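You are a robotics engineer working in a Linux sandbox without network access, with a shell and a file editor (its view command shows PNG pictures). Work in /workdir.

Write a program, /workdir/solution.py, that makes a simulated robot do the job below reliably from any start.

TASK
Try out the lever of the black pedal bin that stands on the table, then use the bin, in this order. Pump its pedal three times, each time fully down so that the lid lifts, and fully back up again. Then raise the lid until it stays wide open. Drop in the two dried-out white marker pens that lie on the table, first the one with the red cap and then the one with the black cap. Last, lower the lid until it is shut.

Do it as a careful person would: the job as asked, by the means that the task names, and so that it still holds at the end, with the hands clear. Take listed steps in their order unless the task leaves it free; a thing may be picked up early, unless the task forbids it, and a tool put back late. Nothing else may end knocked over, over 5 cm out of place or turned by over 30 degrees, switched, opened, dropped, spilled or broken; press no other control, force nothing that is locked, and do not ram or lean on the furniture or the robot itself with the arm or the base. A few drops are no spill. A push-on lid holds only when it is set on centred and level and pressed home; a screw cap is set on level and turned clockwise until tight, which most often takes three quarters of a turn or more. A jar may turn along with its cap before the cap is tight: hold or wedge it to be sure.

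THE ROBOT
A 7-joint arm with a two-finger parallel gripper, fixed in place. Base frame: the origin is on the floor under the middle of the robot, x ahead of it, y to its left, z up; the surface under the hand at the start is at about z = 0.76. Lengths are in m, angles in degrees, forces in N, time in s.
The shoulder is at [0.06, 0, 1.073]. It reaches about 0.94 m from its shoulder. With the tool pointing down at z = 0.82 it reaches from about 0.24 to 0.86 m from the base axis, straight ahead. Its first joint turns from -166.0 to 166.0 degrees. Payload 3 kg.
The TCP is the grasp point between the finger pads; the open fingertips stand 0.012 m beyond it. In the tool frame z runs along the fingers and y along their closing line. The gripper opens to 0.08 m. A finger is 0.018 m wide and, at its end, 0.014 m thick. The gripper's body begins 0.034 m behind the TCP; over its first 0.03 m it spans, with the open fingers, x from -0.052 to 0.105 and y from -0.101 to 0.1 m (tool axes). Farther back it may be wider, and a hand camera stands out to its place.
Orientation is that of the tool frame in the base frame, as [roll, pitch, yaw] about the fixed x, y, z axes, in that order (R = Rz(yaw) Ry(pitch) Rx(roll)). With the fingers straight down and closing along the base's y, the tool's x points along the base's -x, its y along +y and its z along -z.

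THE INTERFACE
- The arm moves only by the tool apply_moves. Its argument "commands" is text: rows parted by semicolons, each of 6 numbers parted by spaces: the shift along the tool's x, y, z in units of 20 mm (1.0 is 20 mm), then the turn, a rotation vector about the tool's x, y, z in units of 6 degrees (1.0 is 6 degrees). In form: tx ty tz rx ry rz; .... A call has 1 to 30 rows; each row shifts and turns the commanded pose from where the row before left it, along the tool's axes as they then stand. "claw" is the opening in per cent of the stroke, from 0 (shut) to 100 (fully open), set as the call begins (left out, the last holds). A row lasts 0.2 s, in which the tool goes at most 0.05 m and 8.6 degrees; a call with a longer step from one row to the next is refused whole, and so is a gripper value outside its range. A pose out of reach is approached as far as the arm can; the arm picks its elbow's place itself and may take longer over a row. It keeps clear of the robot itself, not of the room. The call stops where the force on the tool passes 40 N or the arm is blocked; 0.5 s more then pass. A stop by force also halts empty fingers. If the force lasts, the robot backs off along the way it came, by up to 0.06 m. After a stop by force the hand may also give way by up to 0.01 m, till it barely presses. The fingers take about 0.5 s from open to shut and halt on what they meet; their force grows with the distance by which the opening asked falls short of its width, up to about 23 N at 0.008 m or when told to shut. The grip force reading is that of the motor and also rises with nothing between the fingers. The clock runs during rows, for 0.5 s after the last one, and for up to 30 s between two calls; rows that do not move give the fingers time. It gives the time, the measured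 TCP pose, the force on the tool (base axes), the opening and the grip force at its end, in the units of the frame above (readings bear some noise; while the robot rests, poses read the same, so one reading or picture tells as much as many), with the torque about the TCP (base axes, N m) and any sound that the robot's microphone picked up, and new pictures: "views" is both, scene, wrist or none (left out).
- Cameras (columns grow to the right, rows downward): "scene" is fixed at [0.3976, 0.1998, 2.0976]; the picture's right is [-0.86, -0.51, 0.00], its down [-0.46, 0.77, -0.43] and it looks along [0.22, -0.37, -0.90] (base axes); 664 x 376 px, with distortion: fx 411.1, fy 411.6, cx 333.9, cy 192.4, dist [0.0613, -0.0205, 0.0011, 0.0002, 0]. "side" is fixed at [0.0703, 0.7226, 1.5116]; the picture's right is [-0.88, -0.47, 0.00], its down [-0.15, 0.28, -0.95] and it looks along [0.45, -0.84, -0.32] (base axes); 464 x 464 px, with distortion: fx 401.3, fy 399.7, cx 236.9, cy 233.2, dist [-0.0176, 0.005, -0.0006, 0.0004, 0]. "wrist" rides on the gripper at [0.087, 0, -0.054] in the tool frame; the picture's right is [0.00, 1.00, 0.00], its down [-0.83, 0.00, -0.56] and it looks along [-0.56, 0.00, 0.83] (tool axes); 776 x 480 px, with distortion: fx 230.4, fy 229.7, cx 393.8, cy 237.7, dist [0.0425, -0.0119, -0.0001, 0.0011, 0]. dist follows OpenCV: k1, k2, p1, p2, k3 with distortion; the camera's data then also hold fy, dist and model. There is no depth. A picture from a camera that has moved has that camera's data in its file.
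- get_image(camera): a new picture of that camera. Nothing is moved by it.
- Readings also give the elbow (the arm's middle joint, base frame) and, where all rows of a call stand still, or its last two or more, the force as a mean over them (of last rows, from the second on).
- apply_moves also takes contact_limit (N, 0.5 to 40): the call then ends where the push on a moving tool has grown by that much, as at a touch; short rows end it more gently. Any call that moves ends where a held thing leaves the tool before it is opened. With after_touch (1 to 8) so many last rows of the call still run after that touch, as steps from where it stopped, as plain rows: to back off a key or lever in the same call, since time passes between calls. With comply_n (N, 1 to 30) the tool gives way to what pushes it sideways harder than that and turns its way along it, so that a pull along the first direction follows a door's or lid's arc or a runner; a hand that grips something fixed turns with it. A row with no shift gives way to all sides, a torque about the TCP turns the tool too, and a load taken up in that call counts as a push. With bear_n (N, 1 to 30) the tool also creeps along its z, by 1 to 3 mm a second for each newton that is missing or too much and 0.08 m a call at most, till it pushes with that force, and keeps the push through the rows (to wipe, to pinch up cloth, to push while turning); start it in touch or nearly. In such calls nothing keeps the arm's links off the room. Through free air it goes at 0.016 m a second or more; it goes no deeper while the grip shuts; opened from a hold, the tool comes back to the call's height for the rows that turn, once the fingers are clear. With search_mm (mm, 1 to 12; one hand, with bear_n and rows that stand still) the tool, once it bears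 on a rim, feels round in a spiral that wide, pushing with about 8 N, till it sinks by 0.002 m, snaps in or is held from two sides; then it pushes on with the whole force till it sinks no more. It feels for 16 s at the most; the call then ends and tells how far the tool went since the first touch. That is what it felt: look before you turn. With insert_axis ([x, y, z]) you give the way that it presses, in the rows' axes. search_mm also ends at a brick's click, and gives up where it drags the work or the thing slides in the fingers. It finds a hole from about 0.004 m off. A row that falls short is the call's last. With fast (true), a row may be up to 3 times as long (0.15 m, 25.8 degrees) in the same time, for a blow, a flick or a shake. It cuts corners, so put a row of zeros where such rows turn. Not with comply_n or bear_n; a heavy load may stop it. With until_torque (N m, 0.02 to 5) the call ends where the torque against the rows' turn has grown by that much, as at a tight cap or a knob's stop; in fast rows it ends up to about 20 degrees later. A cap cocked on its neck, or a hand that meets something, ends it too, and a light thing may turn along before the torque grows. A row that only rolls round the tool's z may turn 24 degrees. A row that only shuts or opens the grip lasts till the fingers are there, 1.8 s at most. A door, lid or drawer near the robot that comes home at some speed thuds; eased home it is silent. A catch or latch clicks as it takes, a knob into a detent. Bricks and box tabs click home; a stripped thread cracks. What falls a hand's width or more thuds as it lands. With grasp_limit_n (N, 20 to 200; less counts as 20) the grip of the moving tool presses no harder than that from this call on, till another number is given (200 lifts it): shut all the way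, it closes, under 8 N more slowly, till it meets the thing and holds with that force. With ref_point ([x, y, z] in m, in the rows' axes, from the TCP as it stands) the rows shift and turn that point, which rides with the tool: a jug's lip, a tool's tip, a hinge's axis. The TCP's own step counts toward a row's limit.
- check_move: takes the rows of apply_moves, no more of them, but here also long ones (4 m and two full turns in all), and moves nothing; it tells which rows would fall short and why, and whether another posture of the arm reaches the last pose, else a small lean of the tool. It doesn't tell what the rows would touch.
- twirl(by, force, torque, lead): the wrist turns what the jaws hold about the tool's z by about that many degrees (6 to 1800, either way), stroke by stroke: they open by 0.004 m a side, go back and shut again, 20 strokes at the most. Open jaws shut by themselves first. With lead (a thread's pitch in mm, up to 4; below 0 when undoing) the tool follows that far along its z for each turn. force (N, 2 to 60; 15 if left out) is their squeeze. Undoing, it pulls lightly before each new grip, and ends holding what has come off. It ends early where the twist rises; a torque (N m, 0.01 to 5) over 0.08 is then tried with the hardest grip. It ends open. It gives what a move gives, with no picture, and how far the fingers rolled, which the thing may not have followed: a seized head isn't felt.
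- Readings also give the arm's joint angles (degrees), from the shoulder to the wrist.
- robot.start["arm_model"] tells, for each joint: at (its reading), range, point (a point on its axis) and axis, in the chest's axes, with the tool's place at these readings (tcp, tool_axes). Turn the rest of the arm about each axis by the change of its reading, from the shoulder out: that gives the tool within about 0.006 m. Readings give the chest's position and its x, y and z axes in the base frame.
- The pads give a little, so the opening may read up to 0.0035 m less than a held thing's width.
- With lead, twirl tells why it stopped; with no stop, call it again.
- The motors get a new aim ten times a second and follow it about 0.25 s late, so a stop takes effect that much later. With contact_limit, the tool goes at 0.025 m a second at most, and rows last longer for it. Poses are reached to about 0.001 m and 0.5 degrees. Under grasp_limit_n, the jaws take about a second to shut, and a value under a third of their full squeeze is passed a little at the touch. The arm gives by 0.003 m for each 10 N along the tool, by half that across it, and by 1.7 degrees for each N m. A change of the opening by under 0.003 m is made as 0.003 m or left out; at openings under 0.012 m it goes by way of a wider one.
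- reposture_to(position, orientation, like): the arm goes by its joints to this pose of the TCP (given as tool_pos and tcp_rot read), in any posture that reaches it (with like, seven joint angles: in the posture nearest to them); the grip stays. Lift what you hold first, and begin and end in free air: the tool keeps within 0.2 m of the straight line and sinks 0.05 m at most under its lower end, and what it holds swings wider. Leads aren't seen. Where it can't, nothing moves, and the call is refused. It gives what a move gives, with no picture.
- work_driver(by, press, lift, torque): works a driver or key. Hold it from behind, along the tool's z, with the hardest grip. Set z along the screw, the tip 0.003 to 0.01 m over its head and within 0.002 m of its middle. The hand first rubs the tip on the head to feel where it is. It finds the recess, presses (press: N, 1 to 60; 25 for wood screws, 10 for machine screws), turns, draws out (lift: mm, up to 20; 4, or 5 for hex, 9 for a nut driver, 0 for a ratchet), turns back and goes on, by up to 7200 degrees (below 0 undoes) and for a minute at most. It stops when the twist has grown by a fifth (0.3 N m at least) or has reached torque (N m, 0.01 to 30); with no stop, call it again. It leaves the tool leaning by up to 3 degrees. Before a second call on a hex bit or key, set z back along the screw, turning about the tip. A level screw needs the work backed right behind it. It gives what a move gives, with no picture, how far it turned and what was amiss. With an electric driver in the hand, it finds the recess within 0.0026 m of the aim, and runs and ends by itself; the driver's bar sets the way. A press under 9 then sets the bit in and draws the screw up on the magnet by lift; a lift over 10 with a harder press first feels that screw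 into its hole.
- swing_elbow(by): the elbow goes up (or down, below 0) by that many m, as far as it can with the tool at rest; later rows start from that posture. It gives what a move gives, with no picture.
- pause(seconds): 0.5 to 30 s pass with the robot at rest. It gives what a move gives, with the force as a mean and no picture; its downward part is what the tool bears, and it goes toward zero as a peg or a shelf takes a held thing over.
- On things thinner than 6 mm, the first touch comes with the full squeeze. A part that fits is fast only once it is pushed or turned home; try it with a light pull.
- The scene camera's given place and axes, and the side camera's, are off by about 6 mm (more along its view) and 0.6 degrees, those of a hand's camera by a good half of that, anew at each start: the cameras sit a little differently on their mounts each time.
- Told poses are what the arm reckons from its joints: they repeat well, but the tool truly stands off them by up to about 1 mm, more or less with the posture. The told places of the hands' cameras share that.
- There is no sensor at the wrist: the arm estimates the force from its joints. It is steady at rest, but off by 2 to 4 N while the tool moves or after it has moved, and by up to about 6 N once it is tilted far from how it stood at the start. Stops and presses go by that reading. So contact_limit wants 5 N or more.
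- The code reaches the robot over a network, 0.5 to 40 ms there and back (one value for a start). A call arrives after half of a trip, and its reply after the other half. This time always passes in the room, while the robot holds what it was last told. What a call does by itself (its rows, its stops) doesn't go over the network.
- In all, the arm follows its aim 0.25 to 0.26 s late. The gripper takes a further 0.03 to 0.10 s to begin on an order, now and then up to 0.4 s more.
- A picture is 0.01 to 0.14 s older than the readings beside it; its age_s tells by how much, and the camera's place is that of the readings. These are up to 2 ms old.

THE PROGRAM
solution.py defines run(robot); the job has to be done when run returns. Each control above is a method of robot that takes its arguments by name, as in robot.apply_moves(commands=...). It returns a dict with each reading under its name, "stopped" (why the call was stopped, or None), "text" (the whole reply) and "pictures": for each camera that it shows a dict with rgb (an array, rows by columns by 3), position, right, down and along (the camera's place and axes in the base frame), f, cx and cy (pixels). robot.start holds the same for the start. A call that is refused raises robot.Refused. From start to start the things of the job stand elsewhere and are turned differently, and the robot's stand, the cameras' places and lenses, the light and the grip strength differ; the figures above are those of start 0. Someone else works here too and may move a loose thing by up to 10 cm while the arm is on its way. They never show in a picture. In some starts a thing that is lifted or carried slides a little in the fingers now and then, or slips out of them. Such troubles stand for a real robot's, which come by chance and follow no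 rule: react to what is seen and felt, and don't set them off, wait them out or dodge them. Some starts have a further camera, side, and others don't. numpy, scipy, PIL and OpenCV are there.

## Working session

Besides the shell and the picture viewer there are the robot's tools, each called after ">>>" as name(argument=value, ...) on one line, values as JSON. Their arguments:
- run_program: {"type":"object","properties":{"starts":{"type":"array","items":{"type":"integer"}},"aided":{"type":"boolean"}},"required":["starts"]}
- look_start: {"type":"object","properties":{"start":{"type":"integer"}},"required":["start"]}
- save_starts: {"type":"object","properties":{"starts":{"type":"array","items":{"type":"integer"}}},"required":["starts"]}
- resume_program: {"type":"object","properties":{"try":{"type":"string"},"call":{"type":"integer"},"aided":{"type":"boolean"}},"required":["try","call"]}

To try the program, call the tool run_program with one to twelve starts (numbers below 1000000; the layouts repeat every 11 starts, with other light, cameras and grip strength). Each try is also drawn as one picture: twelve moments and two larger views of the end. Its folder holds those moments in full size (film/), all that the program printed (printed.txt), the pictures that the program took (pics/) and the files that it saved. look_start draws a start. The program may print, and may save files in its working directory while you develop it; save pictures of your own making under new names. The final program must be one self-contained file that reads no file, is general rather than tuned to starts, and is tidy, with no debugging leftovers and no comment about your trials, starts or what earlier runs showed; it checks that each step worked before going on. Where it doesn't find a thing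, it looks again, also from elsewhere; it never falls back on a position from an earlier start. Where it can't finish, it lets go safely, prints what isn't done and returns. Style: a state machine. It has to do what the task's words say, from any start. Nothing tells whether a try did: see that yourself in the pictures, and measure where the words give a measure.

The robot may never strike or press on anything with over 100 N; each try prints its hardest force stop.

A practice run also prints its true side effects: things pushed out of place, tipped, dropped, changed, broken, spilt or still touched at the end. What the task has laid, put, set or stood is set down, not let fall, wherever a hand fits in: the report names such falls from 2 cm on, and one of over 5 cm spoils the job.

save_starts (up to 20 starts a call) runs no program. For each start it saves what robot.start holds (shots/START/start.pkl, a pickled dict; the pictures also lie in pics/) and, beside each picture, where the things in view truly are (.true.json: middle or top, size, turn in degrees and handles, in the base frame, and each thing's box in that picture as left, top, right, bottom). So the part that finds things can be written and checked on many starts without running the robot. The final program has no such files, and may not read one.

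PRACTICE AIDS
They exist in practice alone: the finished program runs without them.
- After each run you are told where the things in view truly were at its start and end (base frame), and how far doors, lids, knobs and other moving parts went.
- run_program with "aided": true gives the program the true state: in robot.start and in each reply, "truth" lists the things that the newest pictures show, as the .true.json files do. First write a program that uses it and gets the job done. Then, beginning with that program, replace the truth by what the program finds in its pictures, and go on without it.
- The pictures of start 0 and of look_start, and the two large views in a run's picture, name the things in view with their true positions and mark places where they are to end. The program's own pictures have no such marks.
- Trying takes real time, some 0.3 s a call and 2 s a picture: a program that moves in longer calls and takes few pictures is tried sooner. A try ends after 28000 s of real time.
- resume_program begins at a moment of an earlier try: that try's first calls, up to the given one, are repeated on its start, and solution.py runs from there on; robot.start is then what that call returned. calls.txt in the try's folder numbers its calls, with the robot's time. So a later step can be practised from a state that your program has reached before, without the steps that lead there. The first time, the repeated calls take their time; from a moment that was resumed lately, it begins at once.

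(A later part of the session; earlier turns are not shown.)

```bash
cd /workdir; cat src/s4_arm.py src/s5_plans.py
```

```text
# ----------------------------------------------------------------------------------------------
# The arm: its model and its moves
# ----------------------------------------------------------------------------------------------

FINGERTIP = 0.012
FULL_OPENING = 0.08
CAMERA_PLACE = np.array([0.087, 0.0, -0.054])
CAMERA_AXES = frame([-0.56, 0.0, 0.83], [1.0, 0.0, 0.0])
HAND = np.vstack([
    box_points((-0.021, 0.021), (-0.103, 0.103), (-0.075, -0.034), 0.021),
    box_points((-0.024, 0.024), (-0.1, 0.1), (-0.12, -0.09), 0.05),
    box_points((-0.052, -0.03), (-0.021, 0.021), (-0.083, -0.044), 0.022),
    box_points((-0.013, 0.013), (-0.013, 0.013), (-0.027, -0.002), 0.03) @ CAMERA_AXES.T
    + CAMERA_PLACE,
    np.linspace([0.035, 0, -0.093], [0.08, 0, -0.075], 4),
    box_points((-0.018, 0.018), (-0.095, -0.06), (-0.15, -0.115), 0.04),
    rings([(0.046, -0.112), (0.046, -0.14), (0.046, -0.17)], 12)])
PAD = box_points((-0.009, 0.009), (0.0, 0.014), (-0.006, FINGERTIP), 0.02)
KNUCKLE = box_points((-0.0105, 0.0105), (0.012, 0.026), (-0.034, -0.02), 0.03)


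def both_fingers(points, opening):
    one = points + [0, opening / 2, 0]
    return np.vstack([one, one * [1, -1, 1]])


def hand_points(opening, pads=True):
    """Points on the hand's surface, in the tool frame."""
    finger = np.vstack([PAD, KNUCKLE]) if pads else KNUCKLE
    return np.vstack([HAND, both_fingers(finger, opening)])


def placed(points, p, R):
    """Tool-frame points at each of the poses (p, R)."""
    return p[..., None, :] + points @ np.swapaxes(R, -1, -2)


class Chain:
    """Kinematics of the arm, for many postures at once."""

    LEAST_ELBOW_BEND = np.radians(28)

    def __init__(self, start):
        model = start["arm_model"]
        chest, axes = np.array(start["chest position"]), np.array(start["chest axes"])
        self.at = np.radians(model["at"])
        self.low, self.high = np.radians(model["range"]).T
        self.low[3] = self.LEAST_ELBOW_BEND
        self.points = np.array(model["point"]) @ axes + chest
        self.axes = unit(np.array(model["axis"]) @ axes)
        self.tcp = np.array(model["tcp"]) @ axes + chest
        self.tool = (np.array(model["tool_axes"]) @ axes).T

    def forward(self, q):
        """Tool positions and axes, and a point and the direction of each joint's axis."""
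        R, shift, points, axes = np.tile(np.eye(3), (len(q), 1, 1)), 0.0, [], []
        for i in range(7):
            points.append(R @ self.points[i] + shift)
            axes.append(R @ self.axes[i])
            R = R @ turn((q[:, i:i + 1] - self.at[i]) * self.axes[i])
            shift = points[-1] - R @ self.points[i]
        return R @ self.tcp + shift, R @ self.tool, np.stack(points, 1), np.stack(axes, 1)

    def solve(self, p, R, q, steps):
        """Postures near q that reach the poses, and how far each one falls short."""
        for _ in range(steps):
            tcp, tool, points, axes = self.forward(q)
            miss = np.hstack([p - tcp, 0.3 * turn_of(R @ tool.transpose(0, 2, 1))])
            if np.abs(miss).max() < 3e-4:
                break
            effect = np.concatenate([np.cross(axes, tcp[:, None] - points), 0.3 * axes], 2)
            normal = effect.transpose(0, 2, 1) @ effect + 4e-4 * np.eye(6)
            step = (effect @ np.linalg.solve(normal, miss[..., None]))[..., 0]
            step *= np.minimum(1, 0.3 / (np.abs(step).max(1, keepdims=True) + 1e-9))
            q = np.clip(q + step, self.low, self.high)
        return q, np.linalg.norm(miss, axis=1)

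    def links(self, q):
        """Spheres that cover the arm from elbow to wrist: centres and radii."""
        tcp, tool, points, axes = self.forward(q)
        elbow, wrist, along, aside = points[:, 3], points[:, 4], axes[:, 4], axes[:, 5]
        back = -tool[:, :, 2]
        spheres = [(elbow + 0.06 * axes[:, 3], 0.062), (elbow - 0.06 * axes[:, 3], 0.062),
                   (wrist - 0.3 * along, 0.062), (wrist - 0.23 * along, 0.06),
                   (wrist - 0.16 * along + 0.06 * aside, 0.045),
                   (wrist - 0.08 * along + 0.085 * aside, 0.042),
                   (wrist + 0.08 * aside, 0.052), (wrist + 0.01 * aside, 0.056),
                   (tcp + 0.2 * back, 0.05), (tcp + 0.245 * back, 0.05),
                   ((wrist + tcp + 0.207 * back) / 2, 0.05)]
        return np.stack([c for c, _ in spheres], 1), np.array([r for _, r in spheres])

    def slack(self, q):
        """The least angle that is left to a joint's limit."""
        return np.minimum(q - self.low, self.high - q).min(-1)


class Room:
    """What the arm has to keep clear of."""

    COLUMN = ((0.05, 0.0), 0.1, 0.0, 1.14)
    MAST = ((-0.18, 0.165), 0.08, 0.0, 1.65)
    UNSEEN_HEIGHT = 0.16

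    def __init__(self):
        self.bin, self.lid, self.clutter, self.pens = None, 0.0, None, {}

    def gap(self, points, ignore=None):
        """Distance from the nearest thing, leaving out the pen of the colour to ignore."""
        height = points[..., 2] - TABLE_Z
        gaps = [cylinder_gap(points, *self.COLUMN), cylinder_gap(points, *self.MAST), height]
        gaps.append(self.clutter.gap(points) if self.clutter else height - self.UNSEEN_HEIGHT)
        if self.bin:
            gaps.append(self.bin.gap(points, self.lid))
        gaps += [pen.gap(points) for colour, pen in self.pens.items() if colour != ignore]
        return np.minimum.reduce(gaps)


class Trouble(Exception):
    """A step did not go as planned."""


class Arm:
    """Moves the robot, and remembers its last readings and the pose last asked of it."""

    TRAVEL_GAP = 0.05
    JOINT_WEIGHTS = np.array([1.0, 1.0, 1.0, 0.8, 0.5, 0.5, 0.3])
    USUAL = np.array([0.0, 0.2, 0.0, 1.8, 0.0, 1.2, -0.8])
    USUAL_SPREAD = np.array([0.6, 0.3, 0.7, 0.3, 2.0, 0.3, 2.4])

    def __init__(self, robot, room):
        self.robot, self.room = robot, room
        self.chain = Chain(robot.start)
        self.random = np.random.default_rng(0)
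        self.load = np.zeros((0, 3))
        self.take(robot.start)

    def take(self, reply, aim=None):
        self.reply = reply
        self.p = np.array(reply["tool_pos"])
        self.R = Rotation.from_euler("xyz", reply["tcp_rot"], degrees=True).as_matrix()
        self.q = np.radians(reply["joint angles"])
        self.force = np.array(reply["force"])
        self.opening = reply["width"]
        self.stopped = reply["stopped"]
        held_back = aim and not self.stopped and 0.003 < np.linalg.norm(aim[0] - self.p) < 0.015
        self.aim = aim if held_back else (self.p, self.R)

    def heard(self, sound):
        return sound in self.reply["text"].partition("heard:")[2]

    # Straight moves

    def glide(self, poses, step=0.03, rest=0, opening=None, **options):
        """Go in straight lines through the poses, then rest for so many rows; tell if it did."""
        p, R = self.aim
        rows, aims = [], []
        for next_p, next_R in poses:
            shift, spin = next_p - p, turn_of(R.T @ next_R)
            count = int(np.ceil(max(np.linalg.norm(shift) / step,
                                    np.linalg.norm(spin) / np.radians(7), 1e-3)))
            for _ in range(count):
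                rows.append(np.r_[R.T @ shift / 0.02, np.degrees(spin) / 6] / count)
                p, R = p + shift / count, R @ turn(spin / count)
                aims.append((p, R))
        rows += [np.zeros(6)] * rest
        aims += [(p, R)] * rest
        if opening is not None:
            options["claw"] = float(100 * opening / FULL_OPENING)
        for first in range(0, len(rows), 30):
            text = "; ".join(" ".join(f"{v:.5f}" for v in row) for row in rows[first:first + 30])
            self.take(self.robot.apply_moves(commands=text, **options), aims[first:first + 30][-1])
            if self.stopped:
                return False
        return np.linalg.norm(self.p - p) < 0.015

    def shift(self, by, **options):
        return self.glide([(self.aim[0] + by, self.aim[1])], **options)

    def grip(self, opening):
        self.glide([], rest=3, opening=opening)

    # Planned moves

    def link_gaps(self, q):
        centres, radii = self.chain.links(q)
        return (self.room.gap(centres) - radii).min(-1)

    def gaps(self, q):
        """How clear of the room the arm, the hand and its load are in each posture."""
        points = np.vstack([hand_points(self.opening), self.load])
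        hand = self.room.gap(placed(points, *self.chain.forward(q)[:2])).min(-1)
        return np.minimum(hand, self.link_gaps(q))

    def follow(self, p, R, q, steps=12):
        """For each way (p: ways x poses x 3), a first posture near q and the way's ease.

        The ease is in metres of clearance: at most 0, less where the links come near the room,
        a joint nears its limit or the posture is far from the present one.
        """
        first, worst = self.chain.solve(p[:, 0], R[:, 0], q, steps)
        q, slack, gap, jump = first, self.chain.slack(first), self.link_gaps(first), 0.0
        for k in range(1, p.shape[1]):
            before = q
            q, miss = self.chain.solve(p[:, k], R[:, k], q, 8)
            worst, jump = np.maximum(worst, miss), np.maximum(jump, np.abs(q - before).max(1))
            slack, gap = np.minimum(slack, self.chain.slack(q)), np.minimum(gap, self.link_gaps(q))
        ease = (np.minimum(gap - 0.03, 0) + 0.04 * np.minimum(slack - 0.15, 0)
                + 0.05 * np.minimum(0.5 - jump, 0) - 0.001 * np.abs(first[:, 2])
                - 0.001 * np.linalg.norm((first - self.q) * self.JOINT_WEIGHTS, axis=1))
        return first, np.where((worst < 0.001) & (gap > 0.005), ease, -np.inf)

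    def postures(self, p, R, tries):
        """For each way, the best of several first postures and its ease."""
        ways = len(p)
        p, R = np.repeat(p, tries, 0), np.repeat(R, tries, 0)
        q = self.USUAL + self.random.uniform(-1, 1, (len(p), 7)) * self.USUAL_SPREAD
        q[:, 0] += np.arctan2(p[:, 0, 1], p[:, 0, 0])
        q[::tries] = self.q
        q, ease = self.follow(p, R, q, steps=40)
        best = np.arange(ways) * tries + ease.reshape(ways, tries).argmax(1)
        return q[best], ease[best]

    def choose(self, plan):
        """Search a plan's choices for the best that the arm can do; also give its first posture."""
        low, high = np.array(plan.LIMITS).T
        choices = self.random.uniform(low, high, (plan.SAMPLES, len(low)))
        merits = np.concatenate([plan.merits(some) for some in np.array_split(choices, 8)])
        best = np.argsort(-merits)[:200]
        choices = choices[best]
        q, ease = self.postures(*plan.poses(choices), tries=6)
        totals = merits[best] + ease
        for scale in np.geomspace(0.15, 0.02, plan.ROUNDS):
            best = np.argsort(-totals)[:25]
            parents = np.tile(best, 6)
            noise = self.random.normal(0, scale, (len(parents), len(low) + 7))
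            noise *= self.random.random(noise.shape) < 0.6
            varied = np.clip(choices[parents] + noise[:, 7:] * (high - low), low, high)
            varied_q, ease = self.follow(*plan.poses(varied), q[parents] + 2 * noise[:, :7])
            choices, q = np.vstack([choices[best], varied]), np.vstack([q[best], varied_q])
            totals = np.r_[totals[best], plan.merits(varied) + ease]
        best = np.argmax(totals)
        if not np.isfinite(totals[best]):
            raise Trouble(f"the arm can't reach {plan.GOAL}")
        return choices[best], q[best]

    def route(self, goal):
        """Postures that lead to the goal clear of the room: straight, else by way of one or two."""
        ends = np.array([self.q, goal])
        end_gaps = self.gaps(ends)

        def clear(a, b):
            q = np.linspace(a, b, 20)
            from_ends = np.linalg.norm((q[:, None] - ends) * self.JOINT_WEIGHTS, axis=2)
            need = np.minimum((end_gaps - 0.01 + 0.04 * from_ends).min(1), self.TRAVEL_GAP)
            return np.all(self.gaps(q) > need)

        if clear(*ends):
            return [goal]
        q = np.vstack([ends, self.detours(goal)])
        p = self.chain.forward(q)[0]
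        length = (np.linalg.norm((q[:, None] - q) * self.JOINT_WEIGHTS, axis=2)
                  + 4 * np.linalg.norm(p[:, None] - p, axis=2) + 0.1 * (1 - np.eye(len(q))))
        outs = [k for k in range(2, len(q)) if clear(self.q, q[k])]
        ins = [k for k in range(2, len(q)) if clear(q[k], goal)]
        ways = sorted((length[0, a] + length[a, b] + length[b, 1], a, b) for a in outs for b in ins)
        for rank, (_, a, b) in enumerate(ways):
            if a == b:
                return [q[a], goal]
            if rank < 500 and clear(q[a], q[b]):
                return [q[a], q[b], goal]
        raise Trouble("found no clear way for the arm")

    def detours(self, goal):
        """Clear postures off the straight way to the goal, mostly higher or nearer the robot."""
        count = 200
        shares = self.random.uniform(-0.2, 1.2, (count, 1)) + self.random.normal(0, 0.15, (count, 7))
        q = self.q + np.clip(shares, 0, 1) * (goal - self.q)
        p, R = self.chain.forward(q)[:2]
        outward = unit(p * [1, 1, 0])
        aside = self.random.uniform((-0.3, -0.2, -0.05), (0.1, 0.2, 0.35), (count, 3))
        aside *= self.random.uniform(0.3, 1, (count, 1))
        p += aside[:, :1] * outward + aside[:, 1:2] * np.cross(UP, outward) + aside[:, 2:] * UP
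        q = self.chain.solve(p, R, q, 5)[0]
        return q[(self.gaps(q) > self.TRAVEL_GAP) & (self.chain.slack(q) > 0.05)][:120]

    def travel(self, goal):
        """Go by the joints to a posture, in steps short enough to keep to the checked route."""
        for corner in self.route(goal):
            begin = self.q
            count = int(np.ceil(np.abs((corner - begin) * self.JOINT_WEIGHTS).max() / 0.6 + 1e-3))
            for q in np.linspace(begin, corner, count + 1)[1:]:
                p, R = (v[0] for v in self.chain.forward(q[None])[:2])
                try:
                    reply = self.robot.reposture_to(
                        position=p.tolist(), like=np.degrees(q).tolist(),
                        orientation=Rotation.from_matrix(R).as_euler("xyz", degrees=True).tolist())
                except self.robot.Refused as refusal:
                    raise Trouble(f"a move was refused: {refusal}")
                self.take(reply, (p, R))
                if self.stopped:
                    raise Trouble(f"a move was stopped: {self.stopped}")

    def aim_camera(self, eye, target, widest_roll):
        """Bring the hand's camera to a place, or as near as it gets, and point it at the target."""
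        rolls = np.radians(np.arange(-widest_roll, widest_roll + 1, 25))
        toward_robot = unit(self.chain.points[0] - eye)
        ways = []
        for back in (0.0, 0.05, 0.1, 0.15):
            place = eye + back * toward_robot
            for roll in rolls:
                camera = frame(target - place, toward_robot * [1, 1, 0] - 0.5 * UP)
                R = camera @ turn(roll * UP) @ CAMERA_AXES.T
                ways.append((place - R @ CAMERA_PLACE, R, -0.2 * back - 0.2 * abs(roll) / widest_roll))
        p, R, merits = (np.array(v) for v in zip(*ways))
        q, ease = self.postures(p[:, None], R[:, None], tries=8)
        gaps = self.gaps(q)
        totals = np.where(gaps > 0.02, merits + ease + np.minimum(gaps - self.TRAVEL_GAP, 0), -np.inf)
        if not np.isfinite(totals.max()):
            raise Trouble("the arm can't bring its camera where it should look from")
        self.travel(q[np.argmax(totals)])


# ----------------------------------------------------------------------------------------------
# Plans: each turns rows of free choices into ways (lists of hand poses) and rates them
# ----------------------------------------------------------------------------------------------

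POINTING_DOWN = np.diag([1.0, -1.0, -1.0])


def leaning(lean_x, lean_y, yaw):
    """Tool axes that point down, turned by the yaw, with the wrist leaning toward x and y."""
    return turn(np.c_[-lean_y, lean_x, 0 * yaw]) @ turn(yaw[:, None] * UP) @ POINTING_DOWN


def clearance_merit(gaps):
    """Clearance counts in full while it is scarce, and little beyond that."""
    return 0.85 * np.minimum(gaps, 0.016) + 0.15 * np.minimum(gaps, 0.04)


class Plan:
    SAMPLES = 1600
    ROUNDS = 10

    def __init__(self, room):
        self.room = room

    @property
    def bin(self):
        return self.room.bin

    def way(self, choice):
        """The poses of one choice."""
        p, R = self.poses(choice[None])
        return list(zip(p[0], R[0]))


class PedalPlan(Plan):
    """Press the pedal with one finger of the open hand, which keeps the hand off the bin's wall.

    The way: entry, look, over the clutter, hover, pedal down.
    """

    GOAL = "the pedal"
    LIMITS = [(0.0, 0.9), (-0.7, 0.7), (-np.pi, np.pi), (0.15, 0.167), (-0.038, 0.038), (-1, 1)]
    SAMPLES = 4000
    ROUNDS = 24
    HOVER = 0.01

    def fingers(self, choices):
        """The points of the finger that presses, in the tool frame."""
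        finger = np.vstack([PAD, KNUCKLE]) + [0, FULL_OPENING / 2, 0]
        return finger * np.where(choices[:, 5:, None] > 0, 1, [1, -1, 1])

    def poses(self, choices):
        lean_x, lean_y, yaw, x, y, _ = choices.T
        R = self.bin.axes @ leaning(lean_x, lean_y, yaw)
        finger = self.fingers(choices) @ R.transpose(0, 2, 1)
        tip = finger[np.arange(len(R)), finger[..., 2].argmin(1)]
        touch = self.bin.world(np.c_[x, y, 0 * x + Bin.PEDAL_Z]) - tip
        steps = np.array([(0.05, 0.04 * self.bin.side, 0.2), (0, 0, 0.14), (0, 0, 0.07),
                          (0, 0, self.HOVER), (0, 0, -Bin.PEDAL_TRAVEL - 0.002)])
        return touch[:, None] + steps @ self.bin.axes.T, np.repeat(R[:, None], len(steps), 1)

    def gaps(self, choices):
        p, R = self.poses(choices)
        pressing = self.fingers(choices)
        others = np.concatenate([np.tile(HAND, (len(p), 1, 1)), pressing * [1, -1, 1]], 1)
        return np.minimum(
            self.room.gap(placed(others[:, None], p[:, [0, 1, 4]], R[:, :3])).min((1, 2)),
            self.room.gap(placed(pressing, p[:, 2], R[:, 2])).min(1))

    def merits(self, choices):
        near_edge = np.maximum(choices[:, 3] - 0.16, 0) + np.maximum(abs(choices[:, 4]) - 0.025, 0)
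        return clearance_merit(self.gaps(choices)) - 0.15 * near_edge


class LidPlan(Plan):
    """Take the lid's tab loosely between the fingers, from the side, and turn it about the hinge.

    The way: look, at the tab, five steps of the arc, backed off.
    """

    GOAL = "the lid's tab"
    LIMITS = [(np.radians(48), np.radians(57))]
    SAMPLES = 24
    ROUNDS = 3
    BACK = 0.1

    def __init__(self, room, end):
        super().__init__(room)
        self.end = end

    def pose(self, bearing, lid, back=0.0):
        """The hand's pose at the tab, coming from that bearing and backed off so far."""
        mirror = [1, self.bin.side, 1]
        R = frame(-heading(bearing) * mirror, heading(bearing + np.pi / 2) * mirror)
        p = np.array([0.145, 0.02, Bin.TAB_Z]) * mirror - back * R[..., 2]
        return self.bin.world(Bin.swing(p, lid)), self.bin.axes @ turn([0, -lid, 0]) @ R

    def poses(self, choices):
        arc = [(lid, 0.0) for lid in np.linspace(self.room.lid, self.end, 6)]
        stops = [(self.room.lid, self.BACK), *arc, (self.end, self.BACK)]
        p, R = zip(*[self.pose(choices[:, 0], *stop) for stop in stops])
        return np.stack(p, 1), np.stack(R, 1)

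    def merits(self, choices):
        return -0.03 * abs(choices[:, 0] - np.radians(53))


class PickPlan(Plan):
    """Take a pen from above. The jaws may stand askew to it: it lines up as they shut.

    The way: entry, look, at the pen.
    """

    GOAL = "the pen"
    LIMITS = [(-0.05, 0.045), (-0.8, 0.8), (-0.9, 0.9), (-0.2, 0.2), (-1, 1)]

    def __init__(self, room, pen):
        super().__init__(room)
        self.pen = pen

    @staticmethod
    def opening(choices):
        return 0.036 + 0.035 * abs(choices[..., 1])

    def pads(self, choices):
        pads = PAD + self.opening(choices)[:, None, None] * [0, 0.5, 0]
        return np.concatenate([pads, pads * [1, -1, 1]], 1)

    def held(self, choice):
        """The pen as it lies between the shut jaws."""
        along, askew = choice[:2]
        axis = turn(askew * UP) @ self.pen.axis
        middle = self.pen.middle + along * (self.pen.axis - axis)
        return Pen(self.pen.colour, middle - Pen.BARREL_OFFSET * axis, axis)

    def poses(self, choices):
        along, askew, pitch, roll, flip = choices.T
        yaw = np.arctan2(*self.pen.axis[1::-1]) + askew + np.pi * (flip > 0)
        R = (leaning(0 * yaw, 0 * yaw, yaw) @ turn(pitch[:, None] * [0, 1, 0])
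             @ turn(roll[:, None] * [1, 0, 0]))
        lowest = (self.pads(choices) @ R.transpose(0, 2, 1))[..., 2].min(1)
        rise = TABLE_Z + 0.002 - lowest - self.pen.middle[2]
        p = self.pen.middle + along[:, None] * self.pen.axis + rise[:, None] * UP
        outward = unit((self.pen.middle - self.bin.origin) * [1, 1, 0])
        steps = np.array([0.17 * UP + 0.04 * outward, 0.09 * UP, 0 * UP])
        return p[:, None] + steps, np.repeat(R[:, None], len(steps), 1)

    def gaps(self, choices):
        p, R = self.poses(choices)
        hand = placed(hand_points(0.06, pads=False), p, R)
        pads = placed(self.pads(choices), p[:, 2] + 0.012 * UP, R[:, 2])
        swung = np.array([self.held(choice).hull() for choice in choices])
        return np.minimum.reduce([self.room.gap(hand, self.pen.colour).min((1, 2)),
                                  self.room.gap(pads, self.pen.colour).min(1) + 0.008,
                                  self.bin.gap(swung, 0.0).min(1) + 0.012])

    def merits(self, choices):
        along, askew, pitch, roll, _ = abs(choices).T
        return (clearance_merit(self.gaps(choices)) - 4 * along ** 2 - 0.016 * askew ** 2
                - 0.006 * pitch ** 2 - 0.03 * roll)


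class DropPlan(Plan):
    """Bring the held pen into the middle of the bin's mouth, as low as the hand can go.

    The way: entry, over the mouth, in the mouth.
    """

    GOAL = "the bin's mouth"
    LIMITS = [(-0.8, 0.8), (-0.8, 0.8), (-np.pi, np.pi), (-0.04, 0.04), (-0.04, 0.04), (-0.02, 0.06)]
    SAMPLES = 800
    ROUNDS = 6

    def __init__(self, room, load):
        super().__init__(room)
        self.load = load

    def poses(self, choices):
        R = leaning(*choices[:, :3].T)
        p = self.bin.origin + Bin.RIM_Z * UP + choices[:, 3:] - R @ self.load.mean(0)
        inward = -unit(self.bin.origin * [1, 1, 0])
        steps = np.array([0.13 * UP + 0.08 * inward, 0.07 * UP, 0 * UP])
        return p[:, None] + steps, np.repeat(R[:, None], len(steps), 1)

    def gaps(self, choices):
        points = np.vstack([hand_points(0.05), self.load])
        return self.room.gap(placed(points, *self.poses(choices))).min((1, 2))

    def merits(self, choices):
        p, R = self.poses(choices)
        spread = np.linalg.norm(self.bin.local(placed(self.load, p[:, 2], R[:, 2]))[..., :2], axis=2)
        return (np.minimum(self.gaps(choices), 0.025) - 0.1 * choices[:, 5]
                - np.maximum(spread.max(1) - 0.08, 0))
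```

```bash
cd /workdir; cat src/s6_job.py
```

```text
# ----------------------------------------------------------------------------------------------
# Taking pictures
# ----------------------------------------------------------------------------------------------

class Eyes:
    """Takes pictures and marks the parts of them that the robot itself hides."""

    FINGER = np.vstack([box_points((-0.012, 0.012), (-0.002, 0.017), (-0.008, 0.014), 1),
                        box_points((-0.014, 0.014), (0.0, 0.031), (-0.036, -0.03), 1)])
    PALM = box_points((-0.021, 0.021), (-0.11, 0.11), (-0.075, -0.034), 0.01)
    BALL = unit(box_points((-1, 1), (-1, 1), (-1, 1), 1))

    def __init__(self, robot, arm):
        self.robot, self.arm = robot, arm
        self.hand_mount, self.scene_mount = np.zeros(6), np.zeros(6)

    def glance(self):
        """The hand camera's view, once the arm is at rest."""
        arm = self.arm
        arm.glide([], rest=1, views="wrist")
        view = View(arm.reply["pictures"]["wrist"], self.hand_mount)
        finger = self.FINGER + [0, arm.opening / 2, 0]
        view.clear -= view.cover([placed(part, arm.p, arm.R)
                                  for part in (finger, finger * [1, -1, 1], self.PALM, arm.load)])
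        dbg(self, "", "view")
        return view

    def look(self, eye, target, widest_roll=50):
        self.arm.aim_camera(eye, target, widest_roll)
        return self.glance()

    def scene(self):
        """The fixed camera's view."""
        arm = self.arm
        view = View(self.robot.get_image(camera="scene")["pictures"]["scene"], self.scene_mount)
        centres, radii = arm.chain.links(arm.q[None])
        balls = [centre + 1.2 * radius * self.BALL for centre, radius in zip(centres[0], radii)]
        view.clear -= view.cover(balls + [placed(HAND, arm.p, arm.R)])
        return view


# ----------------------------------------------------------------------------------------------
# The job
# ----------------------------------------------------------------------------------------------

class State(Enum):
    SURVEY = "find the bin and the pens"
    PUMP = "pump the pedal"
    RAISE = "raise the lid"
    FETCH = "pick up a pen"
    DROP = "drop the pen into the bin"
    LOWER = "lower the lid"
    CHECK = "withdraw and check the result"
    GIVE_UP = "let go and report"
    END = "end"


class Job:
    """The state machine. Each state's method does one step, checks it and gives the next state."""

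    PUMPS = 3
    PEN_ORDER = ("red", "black")
    TROUBLES_PER_STATE = 6
    BIN_SUPPORT = 0.24
    PEN_SCORE = 0.38
    TOUCH = 8
    OVERVIEWS = [((0.35, 0.0, 1.5), (0.7, 0.0, TABLE_Z)), ((0.35, 0.25, 1.5), (0.65, 0.25, TABLE_Z)),
                 ((0.35, -0.25, 1.5), (0.65, -0.25, TABLE_Z))]
    TABLE_VIEWS = [((-0.05, 0.46, 0.5), (-0.05, 0.15, 0.05)), ((-0.3, 0.27, 0.5), (-0.05, 0.12, 0.1))]
    PEDAL_VIEWS = [((0.19, 0.13, 0.53), (0.15, 0.0, 0.2)), ((0.45, 0.3, 0.38), (0.1, 0.05, 0.18))]
    MOUTH_VIEW = ((0.02, 0.02, 0.55), (0.0, 0.0, 0.0))

    def __init__(self, robot):
        self.room = Room()
        self.arm = Arm(robot, self.room)
        self.eyes = Eyes(robot, self.arm)
        self.pumps = 0
        self.pens_left = list(self.PEN_ORDER)
        self.troubles = {state: 0 for state in State}
        self.steps = {State.SURVEY: self.survey, State.PUMP: self.pump, State.RAISE: self.raise_lid,
                      State.FETCH: self.fetch, State.DROP: self.drop, State.LOWER: self.lower_lid,
                      State.CHECK: self.check, State.GIVE_UP: self.give_up}

    def run(self):
        state = State.SURVEY
        while state is not State.END:
            try:
                dbg(self, state.name)
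                state = self.steps[state]()
            except Trouble as trouble:
                print(f"Trying to {state.value}: {trouble}.")
                self.troubles[state] += 1
                spent = self.troubles[state] >= self.TROUBLES_PER_STATE
                state = State.GIVE_UP if spent else State.SURVEY

    def next_step(self):
        """The first step that is still to be done."""
        lid_open = self.room.lid > np.radians(88)
        if self.holds_pen():
            return State.DROP
        if self.pumps < self.PUMPS:
            return State.LOWER if self.room.lid > 0 else State.PUMP
        if self.pens_left:
            return State.FETCH if lid_open else State.RAISE
        return State.LOWER if self.room.lid > 0 else State.CHECK

    # Finding things

    def survey(self):
        room, eyes = self.room, self.eyes
        if room.bin:
            eyes.look(*np.array(self.OVERVIEWS[self.troubles[State.SURVEY] % len(self.OVERVIEWS)]))
        if not self.holds_pen():
            self.arm.load = np.zeros((0, 3))
            self.arm.grip(FULL_OPENING)
        views = [eyes.glance()]
        far = views + [eyes.scene()]
        spot = bin_spots(far)[0]
        room.bin = bin = Bin(*spot, bin_yaw(spot, room.lid, far))
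        room.clutter, room.pens = None, {}
        facing = Bin(*spot, np.arctan2(spot[1], spot[0]) + bin.side * np.pi / 2)
        for eye, target in self.TABLE_VIEWS:
            views.append(eyes.look(facing.near_side(eye), facing.near_side(target)))
        bin = fit_bin(bin, room.lid, views, (10, 8, 5, 3), only=["body", "band"])
        room.bin = Bin(*bin.pose[:2], bin_yaw(bin.pose[:2], room.lid, views))
        for eye, target in self.PEDAL_VIEWS:
            views.append(eyes.look(room.bin.near_side(eye), room.bin.near_side(target)))
        bin = Bin(*bin.pose[:2], bin_yaw(bin.pose[:2], room.lid, views))
        room.bin = bin = fit_bin(bin, room.lid, views, (10, 6, 4, 3, 2), eyes.hand_mount)
        supports = [bin_support(bin, room.lid, [view]) for view in views]
        dbg(self, "bin", bin.pose, supports)
        if min(supports[1:]) < 0.15 or np.mean(supports) < self.BIN_SUPPORT:
            raise Trouble("the pictures don't agree on where the bin is")
        fit_bin(bin, room.lid, [eyes.scene()], (8, 5, 3, 2), eyes.scene_mount, play=1e-4)
        self.note_pens(views, facing.near_side([0, 0.15, 0]), 0.55)
        room.clutter = Clutter(facing)
        for view in views:
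            room.clutter.carve(view, bin, room.lid)
        room.clutter.settle(bin, room.pens.values())
        return self.next_step()

    def note_pens(self, views, middle, span):
        """Note where these views show pens that are still to be dropped; give their colours."""
        found = {}
        for score, pen in find_pens(views, self.room.bin, self.room.lid, middle, span):
            dbg(self, "pen" * int(score > 0.2), pen.colour, score, pen.middle, pen.axis)
            if score > self.PEN_SCORE and pen.colour in self.pens_left:
                found.setdefault(pen.colour, pen)
        self.room.pens.update(found)
        return list(found)

    def confirm_bin(self, view):
        room = self.room
        bin = fit_bin(room.bin, room.lid, [view], (6, 4, 3, 2), play=0.002)
        support = bin_support(bin, room.lid, [view])
        dbg(self, "confirm", (bin.pose - room.bin.pose) * 1000, support)
        if support < self.BIN_SUPPORT or np.linalg.norm(bin.origin - room.bin.origin) > 0.008:
            raise Trouble("the bin is not where it was")
        room.bin = bin

    # The pedal

    def pump(self):
        arm = self.arm
        plan = PedalPlan(self.room)
        choice, posture = arm.choose(plan)
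        dbg(self, "pedal", choice, plan.gaps(choice[None]), np.degrees(posture))
        arm.travel(posture)
        arm.glide([plan.way(choice)[1]])
        self.confirm_bin(self.eyes.glance())
        entry, look, over, hover, down = plan.way(choice)
        try:
            if not arm.glide([over, hover], step=0.005, contact_limit=self.TOUCH):
                raise Trouble("the hand met something over the pedal")
            while self.pumps < self.PUMPS:
                self.stroke(hover, down)
        finally:
            arm.glide([over, look, entry])
        return self.next_step()

    def stroke(self, hover, down):
        """Press the pedal to its stop and let it rise again."""
        arm, bin = self.arm, self.room.bin
        top, R = hover[0] - PedalPlan.HOVER * UP, hover[1]
        arm.glide([(down[0] - 0.006 * UP, R)], step=0.004, rest=1)
        clicked = arm.heard("click")
        for _ in range(3):
            dbg(self, "press", (top - arm.p) * 1000, (arm.p - arm.aim[0])[2], arm.force, clicked)
            if arm.stopped or (arm.p - arm.aim[0])[2] > 0.006:
                break
            arm.shift(-0.002 * UP, rest=1)
            clicked |= arm.heard("click")
        bottomed = abs((top - arm.p)[2] - Bin.PEDAL_TRAVEL) < 0.006 and (arm.p - arm.aim[0])[2] > 0.006
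        lifted = lid_angle(bin, self.eyes.scene())
        arm.glide([(top - 0.01 * UP, R)], step=0.003)
        arm.glide([(top - 0.001 * UP, R)], step=0.00031)
        thud = arm.heard("thud")
        arm.glide([hover], step=0.003, rest=2)
        lid = lid_angle(bin, self.eyes.scene())
        dbg(self, "stroke", bottomed, lifted, lid, thud, arm.heard("thud"))
        if not (bottomed and (clicked or (lifted or 0) > np.radians(30))):
            raise Trouble("the pedal did not go down and lift the lid")
        self.pumps += 1

    # The lid

    def raise_lid(self):
        self.swing_lid(Bin.WIDE_OPEN, np.radians([96, 94]))
        return self.next_step()

    def lower_lid(self):
        self.swing_lid(0.0, np.radians([4, 3.5, 3, 2.5, 2, 1.5, 1, 0.5, 0, -0.5, -1, 0]))
        return self.next_step()

    def swing_lid(self, end, last_angles):
        arm, room = self.arm, self.room
        plan = LidPlan(room, end)
        (bearing,), posture = arm.choose(plan)
        dbg(self, "lid", np.degrees(bearing), np.degrees(posture))
        arm.travel(posture)
        arm.grip(0.04)
        view = self.eyes.glance()
        self.confirm_bin(view)
        dbg(self, "lid seen", lid_angle(room.bin, view))
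        arc = np.linspace(room.lid, last_angles[0], 26)[1:]
        try:
            arm.glide([plan.pose(bearing, room.lid, 0.035)])
            if not arm.glide([plan.pose(bearing, room.lid)], step=0.005, contact_limit=self.TOUCH):
                raise Trouble("the fingers met something before the tab")
            arm.grip(0.013)
            arm.glide([plan.pose(bearing, angle) for angle in [*arc, *last_angles[1:]]], rest=1)
            dbg(self, "swung", arm.stopped, arm.force, arm.heard("thud"))
        finally:
            arm.grip(0.04)
            arm.shift(-plan.BACK * arm.R[:, 2])
        angle = lid_angle(room.bin, self.eyes.glance())
        dbg(self, "lid now", angle)
        if angle is None or abs(angle - end) > np.radians(4):
            raise Trouble("the lid did not end where it should")
        room.lid = end

    # The pens

    def fetch(self):
        arm, room, colour = self.arm, self.room, self.pens_left[0]
        if colour not in room.pens:
            raise Trouble(f"the {colour} pen is not in sight")
        spot = room.pens[colour].middle
        arm.grip(FULL_OPENING)
        view = self.eyes.look(spot + 0.3 * UP + 0.06 * unit((spot - room.bin.origin) * [1, 1, 0]), spot)
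        if colour not in self.note_pens([view], spot, 0.22):
            raise Trouble(f"the {colour} pen is not where it was")
        room.clutter.carve(view, room.bin, room.lid)
        room.clutter.settle(room.bin, room.pens.values())
        plan = PickPlan(room, room.pens[colour])
        choice, posture = arm.choose(plan)
        dbg(self, "pick", choice, plan.gaps(choice[None]), np.degrees(posture))
        arm.travel(posture)
        entry, look, _ = plan.way(choice)
        try:
            arm.glide([look])
            if colour not in self.note_pens([self.eyes.glance()], plan.pen.middle, 0.12):
                raise Trouble(f"the {colour} pen is not where it was")
            pen = room.pens[colour]
            dbg(self, "again", (pen.barrel - plan.pen.barrel) * 1000, pen.axis @ plan.pen.axis)
            if np.linalg.norm(pen.barrel - plan.pen.barrel) > 0.01 or abs(pen.axis @ plan.pen.axis) < 0.98:
                raise Trouble(f"the {colour} pen has been moved")
            plan.pen = Pen(colour, pen.barrel, plan.pen.axis)
            p, R = plan.way(choice)[-1]
            arm.glide([(p + 0.035 * UP, R)], opening=plan.opening(choice))
            if not arm.glide([(p, R)], step=0.005, contact_limit=self.TOUCH):
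                raise Trouble("the fingers met something beside the pen")
            arm.grip(0.0)
            dbg(self, "grip", arm.opening, arm.reply["finger_force"], arm.force)
        finally:
            arm.glide([look, entry], step=0.02)
        arm.load = (plan.held(choice).hull() - p) @ R
        del room.pens[colour]
        if not self.holds_pen():
            raise Trouble(f"the {colour} pen is not in the hand")
        return State.DROP

    def holds_pen(self):
        return len(self.arm.load) > 0 and 0.012 < self.arm.opening < 0.023

    def drop(self):
        arm, room = self.arm, self.room
        plan = DropPlan(room, arm.load)
        choice, posture = arm.choose(plan)
        dbg(self, "drop", choice, plan.gaps(choice[None]), np.degrees(posture))
        arm.travel(posture)
        self.confirm_bin(self.eyes.glance())
        entry, over, inside = plan.way(choice)
        try:
            arrived = arm.glide([over]) and arm.glide([inside], step=0.005, contact_limit=self.TOUCH)
            if not (arrived and self.holds_pen()):
                raise Trouble("the pen did not get into the bin's mouth")
            arm.grip(0.05)
            arm.load = np.zeros((0, 3))
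            landed = arm.heard("thud")
        finally:
            arm.glide([over, entry])
        arm.grip(FULL_OPENING)
        self.eyes.look(*room.bin.near_side(self.MOUTH_VIEW), widest_roll=175)
        if not landed:
            raise Trouble("the pen was not heard to land")
        self.pens_left.pop(0)
        return self.next_step()

    # Ending

    def check(self):
        self.arm.grip(FULL_OPENING)
        view = self.eyes.look(*self.room.bin.near_side(self.TABLE_VIEWS[0]))
        dbg(self, "end", lid_angle(self.room.bin, view))
        print("The job is done.")
        return State.END

    def give_up(self):
        print("Not done.")
        return State.END


def run(robot):
    Job(robot).run()
```

```bash
cd /workdir; for f in rv t8 t10 t11 t15 t13; do echo "## $f"; cat dev/$f.py; done; ls runs; ls runs/010* | head -30
```

```text
## rv
from lib import *
import json
def views(run,mount=None):
    f=open(f'/workdir/runs/{run}/views.pkl','rb'); M=[]
    while True:
        try: M.append(pickle.load(f))
        except EOFError: break
    fs=sorted(glob.glob(f'/workdir/runs/{run}/pics/*_wrist.png'))[1:]
    assert len(fs)==len(M),(len(fs),len(M))
    out=[]
    for f,m in zip(fs,M):
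        v=View(loadpic(f),m['mount'] if mount is None else mount); fin=Eyes.FINGER+[0,m['opening']/2,0]
        v.clear-=v.cover([placed(x,m['p'],m['R']) for x in (fin,fin*[1,-1,1],Eyes.PALM,m['load'])])
        v.m=m; v.f=f; v.lid=m['lid']; v.state=m['state']; out.append(v)
    return out
def logbin(run,k=0):
    L=[l for l in open(f'/workdir/runs/{run}/dbg.txt') if l.split()[1]=='bin'][k]
    return Bin(*map(float,L.split('[')[1].split(']')[0].split()))
def truebin(run): return tbin(load(int(run.split('start')[1])%11)[1])
np.set_printoptions(precision=3,suppress=True,linewidth=200)
## t8
from lib import *
import time
M=pickle.load(open('mounts.pkl','rb'))
class Rob: pass
def setup(i):
    d=data(i); B=tbin(d['truth']); T=tpens(d['truth'])
    V=[wview(p,M[i]) for p in [d['start']['wrist']]+d['views'][:4]]
    room=Room(); room.bin=B; room.pens={c:Pen(c,m-0.0205*a,a) for c,(m,a) in zip(('red','black'),T)}
    C=Clutter(B); [C.carve(v,B,0) for v in V]; C.settle(B,room.pens.values()); room.clutter=C
    r=Rob(); r.start=load(i)[0]; return room,Arm(r,room)
np.set_printoptions(precision=3,suppress=True,linewidth=200)
if __name__=='__main__':
  for i in range(11):
    room,arm=setup(i)
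    def go(plan,name):
        t0=time.time(); c,q=arm.choose(plan); p,R=plan.poses(c[None]); _,e=arm.follow(p,R,q[None])
        print(i,name,c,'gap %.3f'%(plan.gaps(c[None])[0] if hasattr(plan,'gaps') else 0),'ease %.3f'%e[0],np.degrees(q).round(),round(time.time()-t0,1)); return c
    go(PedalPlan(room),'pedal'); go(LidPlan(room,Bin.WIDE_OPEN),'up   '); room.lid=Bin.WIDE_OPEN
    for col in ('red','black'):
        pl=PickPlan(room,room.pens[col]); c=go(pl,col.ljust(5)); p,R=pl.way(c)[-1]; del room.pens[col]
        go(DropPlan(room,(pl.held(c).hull()-p)@R),'drop ')
    go(LidPlan(room,0),'down ')
## t10
from t8 import *
class Fake:
    class Refused(Exception): pass
    def __init__(s,start): s.start=start; s.n=0; s.log=[]
    def reposture_to(s,position,like,orientation):
        s.n+=1; s.log.append(position)
        return dict(tool_pos=position,tcp_rot=orientation,**{'joint angles':like},force=[0,0,0],width=0.08,stopped=None,text='')
if __name__=='__main__':
  for i in range(11):
   for seed in range(3):
    st,t=load(i); B=tbin(t); room=Room(); room.bin=B; r=Fake(st); arm=Arm(r,room); arm.random=np.random.default_rng(seed)
    spot=B.pose[:2]; F=Bin(*spot,np.arctan2(spot[1],spot[0])+B.side*np.pi/2); out=[]
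    for fr,(e,tg) in [(F,v) for v in Job.TABLE_VIEWS]+[(B,v) for v in Job.PEDAL_VIEWS]:
        r.n=0
        try: arm.aim_camera(fr.near_side(e),fr.near_side(tg)); out.append('%d %.2f %s'%(r.n,arm.gaps(arm.q[None])[0],np.degrees(arm.q).astype(int)))
        except Trouble as x: out.append('!!'+str(x))
    if seed==0 or '!!' in ''.join(out): print(i,' | '.join(out))
## t11
from t8 import *
room,arm=setup(5); room.lid=Bin.WIDE_OPEN
arm.opening=0.08; 
a=np.radians([-81.4,57.9,71.6,95.2,-48.4,65.6,-58.6]); goal=np.radians([-3,-13,2,75,0,126,-1])
arm.q=a
qs=np.linspace(arm.q,goal,16); print(arm.gaps(qs)); print(arm.link_gaps(qs)); print(room.bin.local(arm.chain.forward(qs)[0]))
c,r=arm.chain.links(a[None]); print(np.c_[room.bin.local(c[0]),room.gap(c[0])-r])
P=placed(hand_points(0.08),*arm.chain.forward(a[None])[:2])[0]; g=room.gap(P); print(room.bin.local(P[np.argsort(g)[:3]]),np.sort(g)[:3])
print(len(arm.detours(goal)))
for k in range(3):
    t0=time.time()
    try: r=arm.route(goal); print(np.degrees(r).round(),room.bin.local(arm.chain.forward(np.array(r))[0]))
    except Trouble as e: print(e)
    print(time.time()-t0)
## t15
from rv import *
def inside(view,bin):
    step=0.002
    grid=level_grid((-0.13,-0.13),(0.13,0.13),step,0.035)
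    rgb=cv2.GaussianBlur(view.sample(view.rgb,view.project(bin.world(grid))),(0,0),1.2)
    grey=rgb.mean(2)
    floor=cv2.morphologyEx(grey,cv2.MORPH_OPEN,cv2.getStructuringElement(cv2.MORPH_ELLIPSE,(23,23)))
    ratio=(grey+1)/(floor+2)
    x,y=grid[...,0],grid[...,1]
    ok=(np.hypot(x,y)<0.122)&~((x>0.058)&(abs(y)<0.016))
    return rgb,ratio,ok
if __name__=='__main__':
  ims=[]
  for i in (0,3,6,7,8,9,10):
    run=f'010_start{i}'; B=truebin(run)
    for v in views(run):
        if v.state=='DROP' and not len(v.m['load']):
            rgb,ratio,ok=inside(v,B); m=(ratio>2.0)&ok
            print(i,B.local(v.place).round(2),[round(float(((ratio>t)&ok).sum()*4e-6/0.00144),2) for t in (1.6,2,2.5)])
            ims.append(np.vstack([boost(rgb[...,::-1],4),cv2.applyColorMap(np.uint8(np.clip(ratio*ok*60,0,255)),cv2.COLORMAP_JET)]))
  mont(ims,7,'/workdir/view/a.png',scale=1.5)
## t13
from rv import *
rng=np.random.default_rng(0)
for i in (0,3,5,6,7,8,9,10):
    run=f'010_start{i}'; B=truebin(run); V=views(run); row=[]
    seen=set()
    for k,v in enumerate(V):
        first=k==0 or V[k-1].state!=v.state
        if v.state in('PUMP','RAISE','DROP','LOWER') and first:
            def test(b):
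                f=fit_bin(b,v.lid,[v],(6,4,3,2),play=0.002); return bin_support(f,v.lid,[v]),np.linalg.norm(f.origin-b.origin)
            s,d=test(B); F=[]
            for n in range(25):
                off=rng.uniform(0.02,0.1)*heading(rng.uniform(0,7)); off[2]=rng.normal(0,0.1)
                a,b=test(Bin(*B.pose+off)); F.append(a if b<0.008 else 0)
            row.append('%s %.2f/%.2f'%(v.state[0],s,max(F)))
    print(i,' '.join(row))
002_start0
003_start0
004_start0
005_start0
006_start0
007_start0
007_start1
007_start10
007_start11
007_start2
007_start3
007_start4
007_start5
007_start6
007_start7
007_start8
007_start9
008_start0
008_start4
009_start0
009_start1
009_start2
009_start4
010_start0
010_start10
010_start3
010_start5
010_start6
010_start7
010_start8
010_start9
runs/010_start0:
calls.txt
dbg.txt
film
film.png
moves.txt
pics
printed.txt
solution.py
views.pkl

runs/010_start10:
calls.txt
dbg.txt
film
film.png
moves.txt
pics
printed.txt
solution.py
views.pkl

runs/010_start3:
calls.txt
dbg.txt
film
film.png
moves.txt
pics
printed.txt
```

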